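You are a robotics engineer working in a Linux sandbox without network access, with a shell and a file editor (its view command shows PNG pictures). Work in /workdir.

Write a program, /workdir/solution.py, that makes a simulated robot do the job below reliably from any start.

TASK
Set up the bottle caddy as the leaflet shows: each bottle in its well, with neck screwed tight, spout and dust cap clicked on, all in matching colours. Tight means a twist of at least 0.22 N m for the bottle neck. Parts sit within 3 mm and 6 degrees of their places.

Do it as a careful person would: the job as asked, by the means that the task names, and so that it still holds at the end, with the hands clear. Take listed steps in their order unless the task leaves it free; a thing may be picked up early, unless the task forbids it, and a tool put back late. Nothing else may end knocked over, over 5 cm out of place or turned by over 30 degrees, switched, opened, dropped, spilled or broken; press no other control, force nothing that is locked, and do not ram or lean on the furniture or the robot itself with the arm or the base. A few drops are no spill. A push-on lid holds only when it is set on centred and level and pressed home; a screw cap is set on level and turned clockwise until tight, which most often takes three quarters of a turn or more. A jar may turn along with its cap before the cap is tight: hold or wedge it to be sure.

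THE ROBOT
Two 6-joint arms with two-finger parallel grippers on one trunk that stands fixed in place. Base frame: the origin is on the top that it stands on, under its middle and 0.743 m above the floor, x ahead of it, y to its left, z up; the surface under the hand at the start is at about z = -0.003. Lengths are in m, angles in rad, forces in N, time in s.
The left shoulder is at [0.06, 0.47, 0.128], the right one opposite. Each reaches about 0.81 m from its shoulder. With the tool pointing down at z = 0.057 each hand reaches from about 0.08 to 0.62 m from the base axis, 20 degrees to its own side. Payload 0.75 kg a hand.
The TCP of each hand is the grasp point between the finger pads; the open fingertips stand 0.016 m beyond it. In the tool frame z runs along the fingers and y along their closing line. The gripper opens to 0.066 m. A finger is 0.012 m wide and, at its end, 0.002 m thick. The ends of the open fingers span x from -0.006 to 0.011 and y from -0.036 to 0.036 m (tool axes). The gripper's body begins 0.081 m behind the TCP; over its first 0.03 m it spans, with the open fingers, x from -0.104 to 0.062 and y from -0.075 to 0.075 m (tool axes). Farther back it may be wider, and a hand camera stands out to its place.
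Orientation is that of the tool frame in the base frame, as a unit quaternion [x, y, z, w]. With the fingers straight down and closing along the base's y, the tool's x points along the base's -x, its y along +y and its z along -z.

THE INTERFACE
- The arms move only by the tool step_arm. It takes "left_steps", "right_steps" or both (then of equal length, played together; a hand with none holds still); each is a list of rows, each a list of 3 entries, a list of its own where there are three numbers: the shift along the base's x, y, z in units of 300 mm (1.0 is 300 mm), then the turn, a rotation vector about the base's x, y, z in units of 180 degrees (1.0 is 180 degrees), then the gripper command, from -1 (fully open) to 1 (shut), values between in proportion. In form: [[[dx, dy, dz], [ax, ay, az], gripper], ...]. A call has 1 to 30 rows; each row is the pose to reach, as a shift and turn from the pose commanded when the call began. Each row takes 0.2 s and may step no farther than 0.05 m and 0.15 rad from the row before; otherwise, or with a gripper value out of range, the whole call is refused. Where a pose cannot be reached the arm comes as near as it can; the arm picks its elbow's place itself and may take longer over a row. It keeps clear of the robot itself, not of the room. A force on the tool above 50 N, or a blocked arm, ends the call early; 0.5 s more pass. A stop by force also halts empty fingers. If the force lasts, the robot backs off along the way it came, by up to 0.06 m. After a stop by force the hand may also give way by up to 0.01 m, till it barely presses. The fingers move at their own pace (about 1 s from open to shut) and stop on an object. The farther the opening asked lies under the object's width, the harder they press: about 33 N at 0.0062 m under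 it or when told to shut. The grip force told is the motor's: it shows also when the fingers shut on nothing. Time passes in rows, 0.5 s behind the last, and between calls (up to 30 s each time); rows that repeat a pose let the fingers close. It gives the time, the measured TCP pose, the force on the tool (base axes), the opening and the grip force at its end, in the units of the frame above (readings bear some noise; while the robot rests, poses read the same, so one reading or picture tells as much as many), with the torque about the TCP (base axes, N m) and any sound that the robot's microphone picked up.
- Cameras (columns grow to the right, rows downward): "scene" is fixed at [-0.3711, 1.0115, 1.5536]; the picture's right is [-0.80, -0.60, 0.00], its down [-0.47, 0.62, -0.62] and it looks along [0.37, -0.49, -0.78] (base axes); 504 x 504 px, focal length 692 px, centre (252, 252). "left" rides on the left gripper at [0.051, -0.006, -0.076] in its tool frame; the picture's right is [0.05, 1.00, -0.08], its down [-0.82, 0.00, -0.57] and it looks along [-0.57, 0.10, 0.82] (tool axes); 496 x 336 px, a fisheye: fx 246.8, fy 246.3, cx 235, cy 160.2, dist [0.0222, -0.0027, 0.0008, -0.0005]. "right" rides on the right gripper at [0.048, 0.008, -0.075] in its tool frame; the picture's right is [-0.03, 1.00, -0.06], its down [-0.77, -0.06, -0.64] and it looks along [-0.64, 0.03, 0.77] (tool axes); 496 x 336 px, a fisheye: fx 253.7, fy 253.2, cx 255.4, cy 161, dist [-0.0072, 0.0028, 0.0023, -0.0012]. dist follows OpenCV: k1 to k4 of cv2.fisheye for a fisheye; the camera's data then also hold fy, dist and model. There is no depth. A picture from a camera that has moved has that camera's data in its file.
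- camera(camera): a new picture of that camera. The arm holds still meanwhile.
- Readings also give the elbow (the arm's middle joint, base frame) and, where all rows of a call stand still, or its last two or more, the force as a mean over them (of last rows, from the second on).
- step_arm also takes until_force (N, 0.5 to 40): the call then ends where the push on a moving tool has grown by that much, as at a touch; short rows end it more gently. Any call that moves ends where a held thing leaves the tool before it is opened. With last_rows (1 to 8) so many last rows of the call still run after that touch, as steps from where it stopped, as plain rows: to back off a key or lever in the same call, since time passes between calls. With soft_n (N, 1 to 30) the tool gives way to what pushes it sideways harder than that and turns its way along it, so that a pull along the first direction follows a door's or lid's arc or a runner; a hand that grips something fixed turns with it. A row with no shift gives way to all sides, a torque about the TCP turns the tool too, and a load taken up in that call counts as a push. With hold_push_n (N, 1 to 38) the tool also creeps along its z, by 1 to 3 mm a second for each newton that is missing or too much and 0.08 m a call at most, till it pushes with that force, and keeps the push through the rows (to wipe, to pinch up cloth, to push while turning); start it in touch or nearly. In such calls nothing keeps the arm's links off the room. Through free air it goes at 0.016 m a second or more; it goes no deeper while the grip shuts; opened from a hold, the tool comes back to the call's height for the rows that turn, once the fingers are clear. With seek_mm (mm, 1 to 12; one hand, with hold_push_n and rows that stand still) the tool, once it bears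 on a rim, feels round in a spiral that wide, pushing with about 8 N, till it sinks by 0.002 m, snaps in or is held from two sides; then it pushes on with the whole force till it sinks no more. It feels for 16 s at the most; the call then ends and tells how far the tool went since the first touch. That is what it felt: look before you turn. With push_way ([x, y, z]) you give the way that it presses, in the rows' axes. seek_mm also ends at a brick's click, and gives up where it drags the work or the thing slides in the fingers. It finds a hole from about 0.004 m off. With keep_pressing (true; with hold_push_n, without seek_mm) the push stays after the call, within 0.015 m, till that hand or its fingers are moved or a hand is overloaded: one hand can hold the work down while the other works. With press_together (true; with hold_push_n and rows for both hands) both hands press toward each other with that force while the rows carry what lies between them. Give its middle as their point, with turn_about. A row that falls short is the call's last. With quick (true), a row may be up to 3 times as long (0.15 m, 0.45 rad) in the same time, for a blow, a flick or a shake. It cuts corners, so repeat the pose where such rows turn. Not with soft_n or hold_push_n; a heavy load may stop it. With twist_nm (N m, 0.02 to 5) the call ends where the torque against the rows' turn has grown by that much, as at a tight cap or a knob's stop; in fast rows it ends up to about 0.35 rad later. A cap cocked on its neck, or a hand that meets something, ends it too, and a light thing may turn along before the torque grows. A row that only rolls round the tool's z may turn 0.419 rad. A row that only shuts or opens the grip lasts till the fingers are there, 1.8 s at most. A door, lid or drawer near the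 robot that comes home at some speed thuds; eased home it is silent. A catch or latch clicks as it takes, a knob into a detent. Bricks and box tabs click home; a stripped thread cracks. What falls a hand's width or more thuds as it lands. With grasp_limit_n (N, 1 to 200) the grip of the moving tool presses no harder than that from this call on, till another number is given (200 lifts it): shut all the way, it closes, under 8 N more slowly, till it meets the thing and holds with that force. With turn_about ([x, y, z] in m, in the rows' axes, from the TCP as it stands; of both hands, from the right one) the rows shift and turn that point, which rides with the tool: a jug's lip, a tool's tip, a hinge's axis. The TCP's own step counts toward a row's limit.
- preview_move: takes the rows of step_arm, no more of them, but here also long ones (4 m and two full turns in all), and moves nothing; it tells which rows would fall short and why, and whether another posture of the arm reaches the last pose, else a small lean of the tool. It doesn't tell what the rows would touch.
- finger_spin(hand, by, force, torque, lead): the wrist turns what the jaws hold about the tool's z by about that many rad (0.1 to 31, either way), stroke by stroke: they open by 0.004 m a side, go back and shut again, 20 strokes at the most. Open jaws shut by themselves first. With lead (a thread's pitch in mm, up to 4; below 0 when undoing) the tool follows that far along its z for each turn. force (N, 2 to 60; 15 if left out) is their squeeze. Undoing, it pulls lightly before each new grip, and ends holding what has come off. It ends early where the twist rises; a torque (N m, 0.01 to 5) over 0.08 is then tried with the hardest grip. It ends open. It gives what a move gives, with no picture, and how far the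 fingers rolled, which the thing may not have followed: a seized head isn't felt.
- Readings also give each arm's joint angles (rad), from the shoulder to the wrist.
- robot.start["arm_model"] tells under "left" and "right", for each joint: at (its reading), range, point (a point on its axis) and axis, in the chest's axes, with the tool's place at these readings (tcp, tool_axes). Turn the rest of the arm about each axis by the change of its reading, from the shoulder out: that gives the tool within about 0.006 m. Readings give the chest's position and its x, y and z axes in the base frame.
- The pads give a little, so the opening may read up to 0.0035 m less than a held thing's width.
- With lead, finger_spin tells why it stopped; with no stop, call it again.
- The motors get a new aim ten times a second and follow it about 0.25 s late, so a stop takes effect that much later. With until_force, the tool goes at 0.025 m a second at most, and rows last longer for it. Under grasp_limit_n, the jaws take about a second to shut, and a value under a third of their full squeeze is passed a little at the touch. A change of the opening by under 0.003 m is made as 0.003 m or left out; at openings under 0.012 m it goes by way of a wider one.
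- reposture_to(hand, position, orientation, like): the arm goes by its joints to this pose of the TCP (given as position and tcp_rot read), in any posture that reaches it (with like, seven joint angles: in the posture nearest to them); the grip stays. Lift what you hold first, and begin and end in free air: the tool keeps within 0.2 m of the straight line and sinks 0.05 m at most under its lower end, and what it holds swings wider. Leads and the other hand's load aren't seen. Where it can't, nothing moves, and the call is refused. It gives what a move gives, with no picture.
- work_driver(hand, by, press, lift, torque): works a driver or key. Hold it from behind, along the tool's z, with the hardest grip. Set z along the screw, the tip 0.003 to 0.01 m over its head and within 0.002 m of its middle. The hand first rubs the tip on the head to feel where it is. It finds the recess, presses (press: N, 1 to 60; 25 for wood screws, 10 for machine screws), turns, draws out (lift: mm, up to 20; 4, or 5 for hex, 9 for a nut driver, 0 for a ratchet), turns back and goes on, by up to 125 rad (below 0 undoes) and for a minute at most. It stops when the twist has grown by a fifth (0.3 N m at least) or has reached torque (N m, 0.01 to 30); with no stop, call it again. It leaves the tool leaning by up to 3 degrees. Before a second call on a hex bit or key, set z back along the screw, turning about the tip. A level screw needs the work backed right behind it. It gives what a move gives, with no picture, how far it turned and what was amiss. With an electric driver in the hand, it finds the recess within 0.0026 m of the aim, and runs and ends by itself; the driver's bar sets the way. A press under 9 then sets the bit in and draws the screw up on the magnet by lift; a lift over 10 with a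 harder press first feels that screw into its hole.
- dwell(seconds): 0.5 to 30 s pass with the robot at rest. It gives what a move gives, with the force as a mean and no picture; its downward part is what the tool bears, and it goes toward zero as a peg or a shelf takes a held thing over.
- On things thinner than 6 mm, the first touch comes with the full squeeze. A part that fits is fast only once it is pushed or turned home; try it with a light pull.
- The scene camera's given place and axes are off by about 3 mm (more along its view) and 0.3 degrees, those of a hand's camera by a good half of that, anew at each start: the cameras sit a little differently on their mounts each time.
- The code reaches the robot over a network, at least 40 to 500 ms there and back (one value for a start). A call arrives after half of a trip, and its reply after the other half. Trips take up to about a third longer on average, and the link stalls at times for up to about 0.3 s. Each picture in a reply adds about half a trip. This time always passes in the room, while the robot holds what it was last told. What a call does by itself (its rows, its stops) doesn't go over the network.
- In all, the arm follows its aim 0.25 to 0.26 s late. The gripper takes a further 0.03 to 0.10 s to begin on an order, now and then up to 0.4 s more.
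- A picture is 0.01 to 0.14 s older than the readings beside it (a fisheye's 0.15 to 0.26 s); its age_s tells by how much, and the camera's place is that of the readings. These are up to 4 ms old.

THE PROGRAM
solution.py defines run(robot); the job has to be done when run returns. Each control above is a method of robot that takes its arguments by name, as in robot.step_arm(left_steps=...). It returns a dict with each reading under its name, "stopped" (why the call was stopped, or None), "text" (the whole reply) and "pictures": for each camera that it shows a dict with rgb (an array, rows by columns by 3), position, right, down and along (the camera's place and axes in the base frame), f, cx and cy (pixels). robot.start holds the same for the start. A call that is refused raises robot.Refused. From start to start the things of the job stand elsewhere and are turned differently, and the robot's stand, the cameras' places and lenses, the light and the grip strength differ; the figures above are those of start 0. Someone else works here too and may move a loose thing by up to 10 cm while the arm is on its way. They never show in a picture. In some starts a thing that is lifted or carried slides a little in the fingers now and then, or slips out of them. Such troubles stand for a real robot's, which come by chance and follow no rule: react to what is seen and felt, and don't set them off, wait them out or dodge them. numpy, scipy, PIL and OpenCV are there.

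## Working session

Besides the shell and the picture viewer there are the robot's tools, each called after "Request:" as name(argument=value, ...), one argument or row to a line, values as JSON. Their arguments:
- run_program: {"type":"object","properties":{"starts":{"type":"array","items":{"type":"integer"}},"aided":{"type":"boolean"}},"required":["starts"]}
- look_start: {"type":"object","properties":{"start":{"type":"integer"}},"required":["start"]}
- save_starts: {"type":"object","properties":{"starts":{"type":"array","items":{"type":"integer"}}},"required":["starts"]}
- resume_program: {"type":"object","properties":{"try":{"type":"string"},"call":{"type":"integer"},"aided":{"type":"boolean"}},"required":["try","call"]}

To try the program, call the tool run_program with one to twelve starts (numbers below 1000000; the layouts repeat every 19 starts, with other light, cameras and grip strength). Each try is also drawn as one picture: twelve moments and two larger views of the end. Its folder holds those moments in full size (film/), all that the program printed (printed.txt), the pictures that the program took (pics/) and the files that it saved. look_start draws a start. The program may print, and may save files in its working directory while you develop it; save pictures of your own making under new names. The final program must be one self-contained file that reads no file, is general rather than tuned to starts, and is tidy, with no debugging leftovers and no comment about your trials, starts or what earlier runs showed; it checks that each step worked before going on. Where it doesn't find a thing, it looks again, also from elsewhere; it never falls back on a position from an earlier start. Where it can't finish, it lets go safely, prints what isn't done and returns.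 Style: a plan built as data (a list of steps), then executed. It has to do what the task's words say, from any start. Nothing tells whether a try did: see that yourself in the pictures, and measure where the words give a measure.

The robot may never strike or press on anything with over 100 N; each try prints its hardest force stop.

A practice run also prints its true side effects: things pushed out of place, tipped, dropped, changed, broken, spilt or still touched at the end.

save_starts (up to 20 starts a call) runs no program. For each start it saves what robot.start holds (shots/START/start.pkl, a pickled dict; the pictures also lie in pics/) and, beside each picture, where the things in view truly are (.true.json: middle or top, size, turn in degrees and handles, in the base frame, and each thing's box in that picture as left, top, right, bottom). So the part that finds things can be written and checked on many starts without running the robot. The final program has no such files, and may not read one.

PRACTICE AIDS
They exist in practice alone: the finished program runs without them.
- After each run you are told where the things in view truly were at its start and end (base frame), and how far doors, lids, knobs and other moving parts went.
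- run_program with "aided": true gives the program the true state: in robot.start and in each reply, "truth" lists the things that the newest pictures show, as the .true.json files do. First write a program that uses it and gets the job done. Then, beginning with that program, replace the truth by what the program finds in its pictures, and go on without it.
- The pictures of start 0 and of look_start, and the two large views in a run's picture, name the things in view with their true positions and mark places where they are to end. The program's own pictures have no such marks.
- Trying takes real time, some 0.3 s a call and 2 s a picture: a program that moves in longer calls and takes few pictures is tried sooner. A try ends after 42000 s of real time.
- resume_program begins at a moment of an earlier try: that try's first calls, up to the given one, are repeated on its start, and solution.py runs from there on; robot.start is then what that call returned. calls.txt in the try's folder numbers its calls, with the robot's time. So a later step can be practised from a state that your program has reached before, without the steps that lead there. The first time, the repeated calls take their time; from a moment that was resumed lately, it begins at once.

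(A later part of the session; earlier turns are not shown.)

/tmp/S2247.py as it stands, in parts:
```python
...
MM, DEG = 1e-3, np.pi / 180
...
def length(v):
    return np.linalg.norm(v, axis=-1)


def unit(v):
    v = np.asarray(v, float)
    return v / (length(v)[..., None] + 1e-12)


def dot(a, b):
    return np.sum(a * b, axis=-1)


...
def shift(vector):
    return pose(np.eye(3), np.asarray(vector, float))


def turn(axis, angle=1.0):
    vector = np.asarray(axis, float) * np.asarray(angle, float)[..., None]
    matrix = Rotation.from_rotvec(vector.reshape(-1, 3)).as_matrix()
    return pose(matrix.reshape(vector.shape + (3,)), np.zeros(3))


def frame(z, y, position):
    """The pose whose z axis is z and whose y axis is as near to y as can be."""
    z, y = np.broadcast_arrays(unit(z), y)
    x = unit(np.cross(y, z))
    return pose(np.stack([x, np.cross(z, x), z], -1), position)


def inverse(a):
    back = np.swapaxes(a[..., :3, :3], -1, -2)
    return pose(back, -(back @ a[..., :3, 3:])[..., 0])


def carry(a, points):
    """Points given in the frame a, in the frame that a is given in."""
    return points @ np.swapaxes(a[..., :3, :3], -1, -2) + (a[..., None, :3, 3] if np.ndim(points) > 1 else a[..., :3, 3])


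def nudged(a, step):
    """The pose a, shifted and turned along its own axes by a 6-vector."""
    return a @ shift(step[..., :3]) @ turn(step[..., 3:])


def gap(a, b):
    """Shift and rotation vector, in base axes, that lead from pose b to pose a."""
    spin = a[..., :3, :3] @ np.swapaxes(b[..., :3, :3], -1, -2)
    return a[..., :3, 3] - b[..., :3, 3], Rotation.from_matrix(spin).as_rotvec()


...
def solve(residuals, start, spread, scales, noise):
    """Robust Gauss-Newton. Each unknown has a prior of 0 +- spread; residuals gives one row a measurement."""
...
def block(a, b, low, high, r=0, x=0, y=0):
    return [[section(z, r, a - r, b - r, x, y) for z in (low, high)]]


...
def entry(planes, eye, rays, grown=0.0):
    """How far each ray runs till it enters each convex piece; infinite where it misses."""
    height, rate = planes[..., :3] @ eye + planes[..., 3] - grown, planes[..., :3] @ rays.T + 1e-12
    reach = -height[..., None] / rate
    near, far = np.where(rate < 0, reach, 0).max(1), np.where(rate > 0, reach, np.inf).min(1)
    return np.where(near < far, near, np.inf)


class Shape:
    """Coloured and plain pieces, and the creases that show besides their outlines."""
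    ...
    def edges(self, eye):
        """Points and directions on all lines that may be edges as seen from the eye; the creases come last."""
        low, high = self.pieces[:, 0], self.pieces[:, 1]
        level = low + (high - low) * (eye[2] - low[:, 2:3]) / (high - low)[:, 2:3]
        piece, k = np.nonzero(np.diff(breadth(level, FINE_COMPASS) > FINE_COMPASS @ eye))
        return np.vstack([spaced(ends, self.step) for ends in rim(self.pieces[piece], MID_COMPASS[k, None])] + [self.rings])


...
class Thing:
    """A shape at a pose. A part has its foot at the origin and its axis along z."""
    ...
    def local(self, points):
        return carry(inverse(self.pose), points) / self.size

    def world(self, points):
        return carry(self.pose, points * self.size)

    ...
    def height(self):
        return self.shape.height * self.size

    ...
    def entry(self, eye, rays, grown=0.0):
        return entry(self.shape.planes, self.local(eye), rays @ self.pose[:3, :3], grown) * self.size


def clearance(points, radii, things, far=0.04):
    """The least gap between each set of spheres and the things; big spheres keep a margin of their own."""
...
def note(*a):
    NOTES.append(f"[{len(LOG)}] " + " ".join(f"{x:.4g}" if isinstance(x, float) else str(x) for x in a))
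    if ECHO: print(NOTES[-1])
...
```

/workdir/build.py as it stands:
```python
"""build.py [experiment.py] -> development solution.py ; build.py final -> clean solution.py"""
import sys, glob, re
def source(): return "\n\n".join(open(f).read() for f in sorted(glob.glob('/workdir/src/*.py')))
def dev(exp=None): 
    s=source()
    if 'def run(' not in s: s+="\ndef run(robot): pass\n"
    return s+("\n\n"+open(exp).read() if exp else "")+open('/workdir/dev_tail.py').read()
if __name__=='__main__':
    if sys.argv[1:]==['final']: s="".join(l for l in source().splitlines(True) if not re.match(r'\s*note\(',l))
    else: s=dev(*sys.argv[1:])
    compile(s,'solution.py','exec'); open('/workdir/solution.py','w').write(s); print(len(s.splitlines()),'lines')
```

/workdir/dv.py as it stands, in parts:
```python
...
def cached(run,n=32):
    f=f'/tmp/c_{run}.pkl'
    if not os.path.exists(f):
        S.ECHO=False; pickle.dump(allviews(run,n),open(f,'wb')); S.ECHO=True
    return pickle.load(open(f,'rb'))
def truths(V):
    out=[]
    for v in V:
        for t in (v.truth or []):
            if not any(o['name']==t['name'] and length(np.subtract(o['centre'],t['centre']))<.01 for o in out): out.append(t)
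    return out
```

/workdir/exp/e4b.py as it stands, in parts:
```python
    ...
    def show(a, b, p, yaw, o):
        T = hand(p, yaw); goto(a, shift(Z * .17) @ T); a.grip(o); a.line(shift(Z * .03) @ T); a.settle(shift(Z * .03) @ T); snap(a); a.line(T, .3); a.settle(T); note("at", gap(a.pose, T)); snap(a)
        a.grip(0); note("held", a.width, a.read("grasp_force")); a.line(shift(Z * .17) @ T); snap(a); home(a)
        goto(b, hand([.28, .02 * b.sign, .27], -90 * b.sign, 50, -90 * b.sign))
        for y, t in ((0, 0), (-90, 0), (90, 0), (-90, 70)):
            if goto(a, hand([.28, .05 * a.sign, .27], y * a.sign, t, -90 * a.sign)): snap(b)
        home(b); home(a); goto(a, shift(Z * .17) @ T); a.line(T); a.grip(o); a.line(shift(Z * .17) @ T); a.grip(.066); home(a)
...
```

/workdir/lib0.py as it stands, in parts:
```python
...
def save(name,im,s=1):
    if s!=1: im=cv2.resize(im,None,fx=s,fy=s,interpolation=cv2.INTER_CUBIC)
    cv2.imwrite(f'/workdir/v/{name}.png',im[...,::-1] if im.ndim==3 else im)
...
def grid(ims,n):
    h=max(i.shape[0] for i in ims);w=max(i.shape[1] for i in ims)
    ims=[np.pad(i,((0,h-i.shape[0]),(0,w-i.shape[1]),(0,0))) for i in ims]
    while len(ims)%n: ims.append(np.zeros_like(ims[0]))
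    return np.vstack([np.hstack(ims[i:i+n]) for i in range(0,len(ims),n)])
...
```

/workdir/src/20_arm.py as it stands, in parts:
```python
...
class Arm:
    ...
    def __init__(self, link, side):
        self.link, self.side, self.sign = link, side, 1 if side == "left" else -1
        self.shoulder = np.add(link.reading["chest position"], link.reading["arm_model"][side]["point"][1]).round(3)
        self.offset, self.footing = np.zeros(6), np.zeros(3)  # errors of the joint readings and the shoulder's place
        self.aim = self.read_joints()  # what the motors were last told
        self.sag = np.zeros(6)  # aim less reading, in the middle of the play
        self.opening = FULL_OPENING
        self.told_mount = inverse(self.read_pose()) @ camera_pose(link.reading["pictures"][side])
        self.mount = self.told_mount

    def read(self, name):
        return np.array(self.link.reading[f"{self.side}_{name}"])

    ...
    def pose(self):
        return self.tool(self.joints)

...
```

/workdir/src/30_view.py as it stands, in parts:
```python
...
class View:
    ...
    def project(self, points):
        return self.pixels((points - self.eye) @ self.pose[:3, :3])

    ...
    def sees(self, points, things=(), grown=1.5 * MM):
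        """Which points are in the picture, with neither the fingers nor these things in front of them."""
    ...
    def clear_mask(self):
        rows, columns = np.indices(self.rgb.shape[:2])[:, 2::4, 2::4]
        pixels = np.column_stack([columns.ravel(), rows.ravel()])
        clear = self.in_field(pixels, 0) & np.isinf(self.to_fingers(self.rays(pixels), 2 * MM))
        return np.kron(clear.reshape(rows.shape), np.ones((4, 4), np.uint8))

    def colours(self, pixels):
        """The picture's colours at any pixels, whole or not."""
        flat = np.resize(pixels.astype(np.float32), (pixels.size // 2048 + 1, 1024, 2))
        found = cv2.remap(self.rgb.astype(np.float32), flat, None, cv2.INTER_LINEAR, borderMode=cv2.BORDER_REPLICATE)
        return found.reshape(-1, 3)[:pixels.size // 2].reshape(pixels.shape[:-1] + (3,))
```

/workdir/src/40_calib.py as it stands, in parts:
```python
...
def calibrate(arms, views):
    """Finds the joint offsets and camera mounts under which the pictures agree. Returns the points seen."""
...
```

View /workdir/v/g.png

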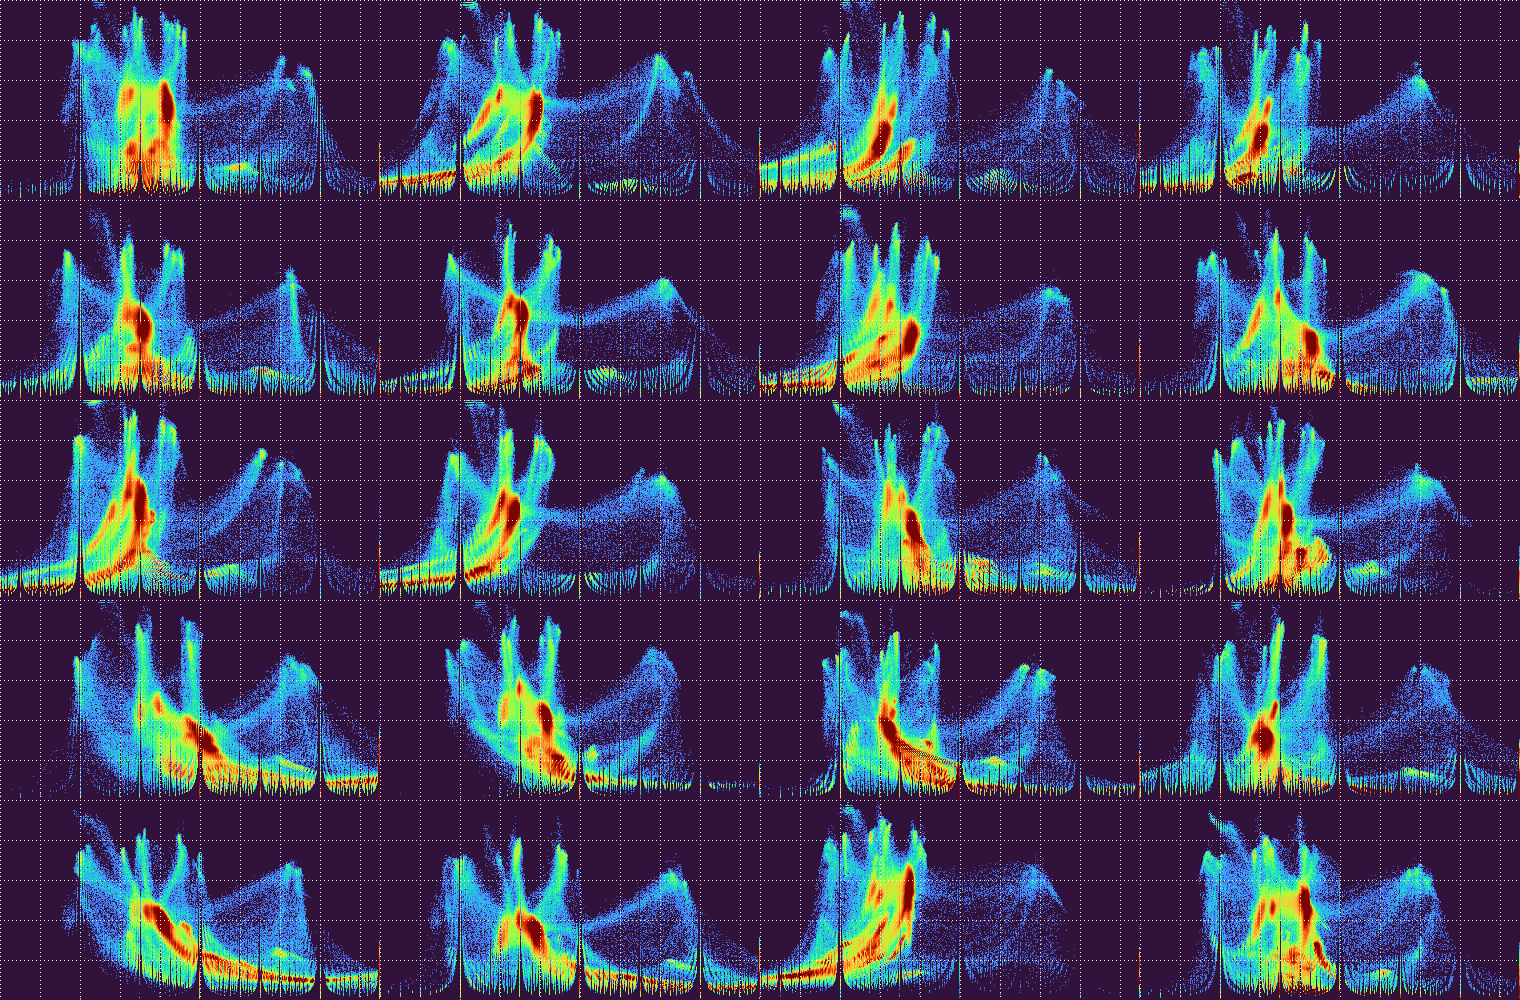

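```bash
cd /workdir && cat > src/45_sight.py <<'E'
# ---------------------------------------------------------------- fitting shapes to pictures

# Hue and its leeway in degrees, and the saturations between which a colour begins to count.
TINTS = {"green": (108, 30, 0.15, 0.5), "orange": (26, 10, 0.35, 0.85), "red": (-5, 14, 0.25, 0.65),
         "yellow": (47, 11, 0.35, 0.85), "copper": (14, 16, 0.35, 0.75), "walnut": (18, 14, 0.1, 0.35),
         "beech": (26, 9, 0.2, 0.6), "white": (0, 999, 0.4, 0.05)}
Edges = namedtuple("Edges", "view points pixels normals coloured")


def likeness(rgb, colour):
    """From 0 to 1, how much these white-balanced pixels look like the colour."""
    hue, leeway, pale, vivid = TINTS[colour]
    hsv = cv2.cvtColor(rgb.astype(np.float32).reshape(1, -1, 3), cv2.COLOR_RGB2HSV).reshape(rgb.shape)
    off = np.abs((hsv[..., 0] - hue + 180) % 360 - 180) / leeway
    return np.exp(-off ** 3) * ((hsv[..., 1] - pale) / (vivid - pale)).clip(0, 1) * ((hsv[..., 2] - 15) / 30).clip(0, 1)


def outline(thing, view, others):
    """The edges of the thing that the view should show. Normals point away from the coloured side."""
    shape, eye = thing.shape, thing.local(view.eye)
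    lines = shape.edges(eye)
    crease = np.arange(len(lines))[::-1] < shape.creases
    seen = entry(shape.planes, eye, unit(lines[:, :3] - eye), -0.4 * MM).min(0) > length(lines[:, :3] - eye)
    points, ways, crease = lines[seen, :3], lines[seen, 3:], crease[seen]
    aside = unit(np.cross(points - eye, ways)) * 0.45 * MM
    hits = [entry(shape.planes, eye, unit(points + side * aside - eye)) for side in (-1, 1)]
    behind, ahead = [np.isfinite(hit.min(0)) * (1 + shape.coloured[hit.argmin(0)]) for hit in hits]
    keep = (behind != ahead) | crease
    keep[keep] = view.sees(thing.world(points[keep]), others)
    aside[ahead > behind] *= -1
    pixels, along, out = [view.project(thing.world((points + step)[keep])) for step in (0, ways * 1e-4, aside)]
    normals = unit(along - pixels)[:, ::-1] * [1, -1]
    normals *= np.sign(dot(normals, out - pixels))[:, None]
    return Edges(view, points[keep], pixels, normals, ((behind == 2) != (ahead == 2))[keep])


def feel(edges, colour, reach):
    """How many pixels along each normal the picture's edge lies, and from 0 to 1 how distinct it is."""
    steps = np.arange(-int(2 * reach) - 4, int(2 * reach) + 5) / 2
    line = edges.pixels[:, None] + steps[:, None] * edges.normals[:, None]
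    along = edges.normals[:, None, ::-1] * [0.7, -0.7]
    strip = edges.view.colours(np.array([line - along, line + along])).mean(0)
    change = length(strip[:, 5:-1] + strip[:, 4:-2] - strip[:, 2:-4] - strip[:, 1:-5]) / (strip.mean((1, 2))[:, None] + 30)
    like = likeness(strip, colour)
    strength = np.where(edges.coloured[:, None], 2.6 * np.sqrt(change * (like[:, :-6] - like[:, 6:]).clip(0)), 1.6 * change)
    peak = (change[:, 1:-1] >= change[:, :-2]) & (change[:, 1:-1] > change[:, 2:])
    strength = strength[:, 1:-1] * peak
    rows, best = np.arange(len(strip)), (strength * (1 - 0.6 * (steps[4:-4] / reach) ** 2)).argmax(1)
    before, at, after = [change[rows, best + k] for k in range(3)]
    fine = ((after - before) / (4 * at - 2 * before - 2 * after + 1e-9)).clip(-0.5, 0.5)
    return steps[4 + best] + fine / 2, strength[rows, best].clip(0, 1)


def fit(thing, views, others, spread, reaches=(8, 4, 2, 1), axes=np.eye(3)):
    """Moves the thing till its edges meet those in the pictures, looking so many mm far in each round.

    spread is how sure its pose is: mm along and degrees about the axes, then percent of its size.
    Returns the moved thing and the share of its outline that the pictures confirm.
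    """
    pivot, x, score = pose(axes, thing.centre), np.zeros(7), 0.0
    spread, hung = np.multiply(spread, [MM] * 3 + [DEG] * 3 + [0.01]) + 1e-7, inverse(pivot) @ thing.pose

    def moved(x):
        return Thing(thing.kind, thing.colour, nudged(pivot, x[:6]) @ hung, thing.size * (1 + x[6]), thing.shape)

    def misses(x):
        guess = moved(x)
        return np.concatenate([(dot(e.view.project(guess.world(e.points)) - e.pixels, e.normals) - offset)
                               for e, offset, _ in felt])[:, None]

    for reach in reaches:
        outlines = [e for e in (outline(moved(x), view, others) for view in views) if len(e.points) > 4]
        if not outlines:
            return thing, 0.0
        spans = [max(2.0, reach * MM * e.view.focal[0] / length(thing.centre - e.view.eye)) for e in outlines]
        felt = [(e, *feel(e, thing.colour, span)) for e, span in zip(outlines, spans)]
        strength = np.concatenate([s for _, _, s in felt])
        x = solve(misses, x, spread, np.mean(spans) * np.array([1.0, 0.45]), 0.6 * np.mean(spans) / (strength[:, None] + 1e-3))
    coloured = np.concatenate([e.coloured for e in outlines]) + 0.3
    return moved(x), (coloured * strength / (1 + (misses(x)[:, 0] / 1.1) ** 4)).sum() / (coloured.sum() + 8)
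E
python3 - <<'E'
import re
s=open('/workdir/src/30_view.py').read()
s=s.replace('''found = cv2.remap(self.rgb.astype(np.float32), flat,''','''found = cv2.remap(self.rgb, flat,''').replace("return found.reshape(-1, 3)[:pixels.size // 2].reshape(pixels.shape[:-1] + (3,))","return found.reshape(-1, 3)[:pixels.size // 2].reshape(pixels.shape[:-1] + (3,)) * self.arm.balance").replace("The picture's colours at","The white-balanced colours at")
open('/workdir/src/30_view.py','w').write(s)
s=open('/workdir/src/20_arm.py').read()
s=s.replace("        self.mount = self.told_mount\n","        self.mount, self.balance = self.told_mount, np.ones(3, np.float32)\n")
open('/workdir/src/20_arm.py','w').write(s)
E
cat > src/50_room.py <<'E'
# ---------------------------------------------------------------- the room

CELL = 3 * MM
GRID = np.dstack(np.meshgrid(np.arange(-0.2, 0.85, CELL), np.arange(-0.75, 0.75, CELL), -5 * MM)).astype(np.float32)


def fixture(kind, pieces, place=np.eye(4), colour="beech"):
    return Thing(kind, colour, place, shape=Shape(pieces, step=15))


def top_view(views):
    """The table's top, as the median of the pictures at each point of GRID."""
    points, layers = GRID.reshape(-1, 3), []
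    for view in views:
        pixels = view.project(points).astype(np.float32).reshape(GRID.shape[:2] + (2,))
        seen = (cv2.remap(view.clear_mask(), pixels, None, cv2.INTER_NEAREST) > 0) & (length(GRID - view.eye) < 0.6)
        layers.append(np.where(seen[..., None], view.colours(pixels), np.inf).astype(np.float32))
    layers = np.sort(layers, axis=0)
    middle = np.take_along_axis(layers, np.isfinite(layers).sum(0)[None] // 2, 0)[0]
    return np.where(np.isfinite(middle), middle, 0)


def find_oblong(picture, allowed, sizes, angles):
    """Pose and half sides of the rectangle whose four sides show best in the allowed part of the top view."""
    smooth = np.log(cv2.GaussianBlur(picture, (0, 0), 0.8) + 20)
    down, across = np.gradient(smooth, axis=(0, 1))
    best = (-1,)
    for angle in angles:
        axes = turn(Z, angle)[:2, :2].T
        contrast = [np.tanh(length(across * way[0] + down * way[1]) / 0.14) * allowed for way in axes]
        for half in sizes:
            score, span = allowed * 1.0, int(length(half) / CELL) + 2
            for k, side in itertools.product((0, 1), (-1, 1)):
                ends = (side * half[k] * axes[k] + np.outer([-0.9, 0.9], half[1 - k] * axes[1 - k])) / CELL + span
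                line = cv2.line(np.zeros((2 * span + 1,) * 2, np.float32), *ends.round().astype(int).tolist(), 1)
                score *= cv2.filter2D(contrast[k].astype(np.float32), -1, line / line.sum()).clip(0.02) ** (k + 1)
            if score.max() > best[0]:
                best = score.max(), shift(GRID.reshape(-1, 3)[score.argmax()]) @ turn(Z, angle), half
    return best[1:]


def find_leaflet(points, views):
    """The leaflet is the leaning plane that holds most of the points seen."""
    points = points[(points[:, 2] > 0.01) & (length(points - [0.55, 0, 0.12]) < 0.45)]
    trios = np.random.default_rng(0).choice(points, (300, 3))
    normals = unit(np.cross(trios[:, 1] - trios[:, 0], trios[:, 2] - trios[:, 0]))
    on = (np.abs(normals @ points.T - dot(normals, trios[:, 0])[:, None]) < 2 * MM) & (np.abs(normals[:, :1]) > 0.5)
    points = points[on[on.sum(1).argmax()]]
    normal = np.linalg.eigh(np.cov(points.T))[1][:, 0]
    across = unit(np.cross(Z, normal * np.sign(normal[0])))
    place = frame(np.cross(normal * np.sign(normal[0]), across), across, points.mean(0))
    low, high = np.percentile(carry(inverse(place), points), [0.5, 99.5], axis=0)
    foot = -(place[2, 3] + 5 * MM) / place[2, 2]
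    sheet = block(1, (high - low)[1] / 2 / MM + 25, 0, (high[2] - foot) / MM + 18)
    return fixture("leaflet", sheet, place @ shift([MM, (low + high)[1] / 2, foot]), "white")


def balance_white(arm, leaflet, views):
    spots = np.random.default_rng(0).uniform(-0.9, 0.9, (300, 3)) * [0, leaflet.shape.radius, leaflet.height / 2]
    spots = leaflet.world(spots + Z * leaflet.height / 2)
    paper = np.vstack([v.colours(v.project(spots))[v.sees(spots)] for v in views if v.arm is arm and leaflet.local(v.eye)[0] < -0.1])
    arm.balance = arm.balance / np.median(paper / (paper.mean(1, keepdims=True) + 1e-6), axis=0).astype(np.float32)


def nearest(views, point, others, count):
    """The views that show the point from nearest by."""
    return sorted((v for v in views if v.sees(point[None], others)[0]), key=lambda v: length(v.eye - point))[:count]


class Room:
    """The furniture, as the survey shows it."""

    def __init__(self, arms, views):
        self.leaflet = find_leaflet(calibrate(arms, views), views)
        for arm in arms:
            balance_white(arm, self.leaflet, views)
        self.picture = picture = top_view(views)
        x, y = GRID[..., 0], GRID[..., 1]
        place, half = find_oblong(picture, (np.abs(x - 0.29) < 0.15) & (np.abs(y) < 0.33),
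                                  np.outer(np.arange(0.9, 1.11, 0.025), [0.199, 0.045]), np.arange(-104, -75, 2) * DEG)
        self.caddy, score = fit(Thing("caddy", "walnut", place, half[0] / 0.199), views, [self.leaflet],
                                [9, 9, 6, 0.5, 0.5, 3, 3], (8, 5, 3, 2, 1))
        note("caddy", self.caddy.pose[:3, 3], gap(self.caddy.pose, turn(Z, -np.pi / 2))[1] / DEG, self.caddy.size, score)
        self.size, self.level = self.caddy.size, self.caddy.pose[2, 3]
        yaw = np.arctan2(self.caddy.pose[1, 1], self.caddy.pose[0, 1])
        place = find_oblong(picture, picture.any(2), [np.array([0.4, 0.6])], yaw + np.arange(-4, 4.1, 0.5) * DEG)[0]
        place[2, 3] = self.level
        self.table = fixture("table", block(400, 600, -100, 0), place)
        self.racks = []
        for side in (1, -1):
            allowed = (y * side > 0) & (clearance(GRID[:, :, None] + Z * 0.012, np.zeros(1), [self.caddy, self.leaflet]) > 6 * MM)
            allowed &= ~((x < 0.18) & (np.abs(y) > 0.35)) & (np.abs(self.table.local(GRID)[..., :2]) < [0.39, 0.59]).all(-1)
            place = find_oblong(picture, allowed, [np.array([0.106, 0.027]) * self.size], np.arange(0, 180, 3) * DEG)[0]
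            place[2, 3] = self.level
            self.racks.append(Thing("rack", "beech", place, self.size))
E
sed -i '/^def fixture/,/^$/d' src/60_hands.py
cat >> dv.py <<'E'
def draw(v,things,others=(),s=1,im=None):
    im=cv2.resize((255*(v.rgb/255)**.8).astype('u1'),None,fx=s,fy=s,interpolation=cv2.INTER_CUBIC) if im is None else im
    for t in things:
        e=outline(t,v,[o for o in others if o is not t])
        for p,c in zip(e.pixels,e.coloured): cv2.circle(im,tuple(((p+.5)*s).astype(int).tolist()),int(s>2),(0,0,255) if c else (255,0,255),-1)
    return im
def zoom(v,t,others=(),n=240,more=()):
    r=t.reach*1.25*v.focal[0]/length(t.centre-v.eye); s=n/2/r; im=draw(v,[t,*more],others,s); c=((v.project(t.centre)+.5)*s); return cv2.getRectSubPix(im,(n,n),tuple(c.round()+.5))
def topdraw(pic,things):
    im=pic.clip(0,255).astype('u1').copy()
    for t in things:
        for p in t.world(t.shape.rings[:,:3]): cv2.circle(im,tuple(((p-GRID[0,0])[:2]/CELL).round().astype(int).tolist()),0,(0,0,255))
    return im.transpose(1,0,2)[::-1,::-1]
E
rm /tmp/c_*; cat > /tmp/t.py <<'E'
from dv import *
out=[];o2=[]
for n in range(10):
    link,arms,V,P=cached(f'007_start{n}'); S.calibrate=lambda *a:P; t=time.time(); R=Room(arms,V); T=truths(V); b=[t for t in T if 'lime' in t['name']][0]
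    print(n,round(time.time()-t,1),b['size'],b['foot_top_z'],R.table.local(R.caddy.pose[:3,3]),(gap(R.table.pose,R.caddy.pose)[1][2]/DEG).round(1),R.leaflet.shape.radius.round(3),R.leaflet.height.round(3))
    out.append(topdraw(R.picture,[R.caddy,R.table,*R.racks])); pickle.dump((arms,V,R),open(f'/tmp/r{n}.pkl','wb'))
    if n<2: o2+=[draw(V[i],[R.caddy,R.leaflet,*R.racks],s=2) for i in (4,26)]
save('g',grid(out,4)); save('g2',grid(o2,2))
E
./py /tmp/t.py
```

```text
[0] caddy [0.3152 0.0014 0.0003] [-0.0937 -0.7592 -1.6027] 0.9991 0.7478
0 8.1 [0.049, 0.049, 0.108] [-0.003, 0.105] [-0.0158  0.0009  0.    ] 90.0 0.225 0.322
[0] caddy [ 0.2976 -0.0185  0.0021] [-0.2557 -0.307  -5.5183] 0.9193 0.6411
1 9.4 [0.045, 0.045, 0.099] [-0.003, 0.096] [-0.0161  0.0069  0.    ] 90.0 0.208 0.296
[0] caddy [ 0.3039  0.0133 -0.0024] [ 0.1904 -0.6525 -1.555 ] 1.012 0.6279
2 7.8 [0.049, 0.049, 0.109] [-0.007, 0.102] [-0.0121  0.0007  0.    ] 89.0 0.235 0.325
[0] caddy [ 0.2669 -0.0398 -0.0028] [-0.0141 -0.3735 -4.4385] 1.021 0.7455
3 7.9 [0.05, 0.05, 0.11] [-0.009, 0.102] [-0.0194  0.0037  0.    ] 90.0 0.208 0.292
[0] caddy [ 0.2939 -0.0371  0.0022] [-0.0964 -1.2588 -1.9456] 1.067 0.7071
4 8.0 [0.052, 0.052, 0.115] [-0.003, 0.112] [-0.0191 -0.0019  0.    ] 89.5 0.211 0.303
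[0] caddy [0.3381 0.0097 0.0009] [ 0.2343 -0.9953 -0.8732] 0.9429 0.7638
5 9.7 [0.046, 0.046, 0.101] [-0.002, 0.1] [-0.0169  0.0004  0.    ] 90.0 0.224 0.321
[0] caddy [ 0.3232 -0.0149  0.001 ] [-0.3026 -0.478  -7.135 ] 0.9424 0.7503
6 9.3 [0.046, 0.046, 0.102] [-0.003, 0.099] [-0.014   0.0013  0.    ] 90.0 0.23 0.328
[0] caddy [0.3077 0.0136 0.0026] [-0.0689 -1.0422 -2.3418] 1.066 0.595
7 8.1 [0.052, 0.052, 0.115] [-0.002, 0.113] [-0.0144  0.001   0.    ] 90.0 0.223 0.312
[0] caddy [ 0.3403 -0.0593 -0.0053] [-0.0739 -0.6868 -6.5197] 0.9551 0.643
8 9.8 [0.046, 0.046, 0.103] [-0.009, 0.094] [-0.0079 -0.0118  0.    ] 92.5 0.231 0.31
[0] caddy [ 0.3083 -0.0316 -0.0076] [-0.1388 -0.1043 -8.5142] 1.012 0.7352
9 8.1 [0.049, 0.049, 0.11] [-0.009, 0.101] [-0.0287 -0.0014  0.    ] 93.0 0.223 0.303
```

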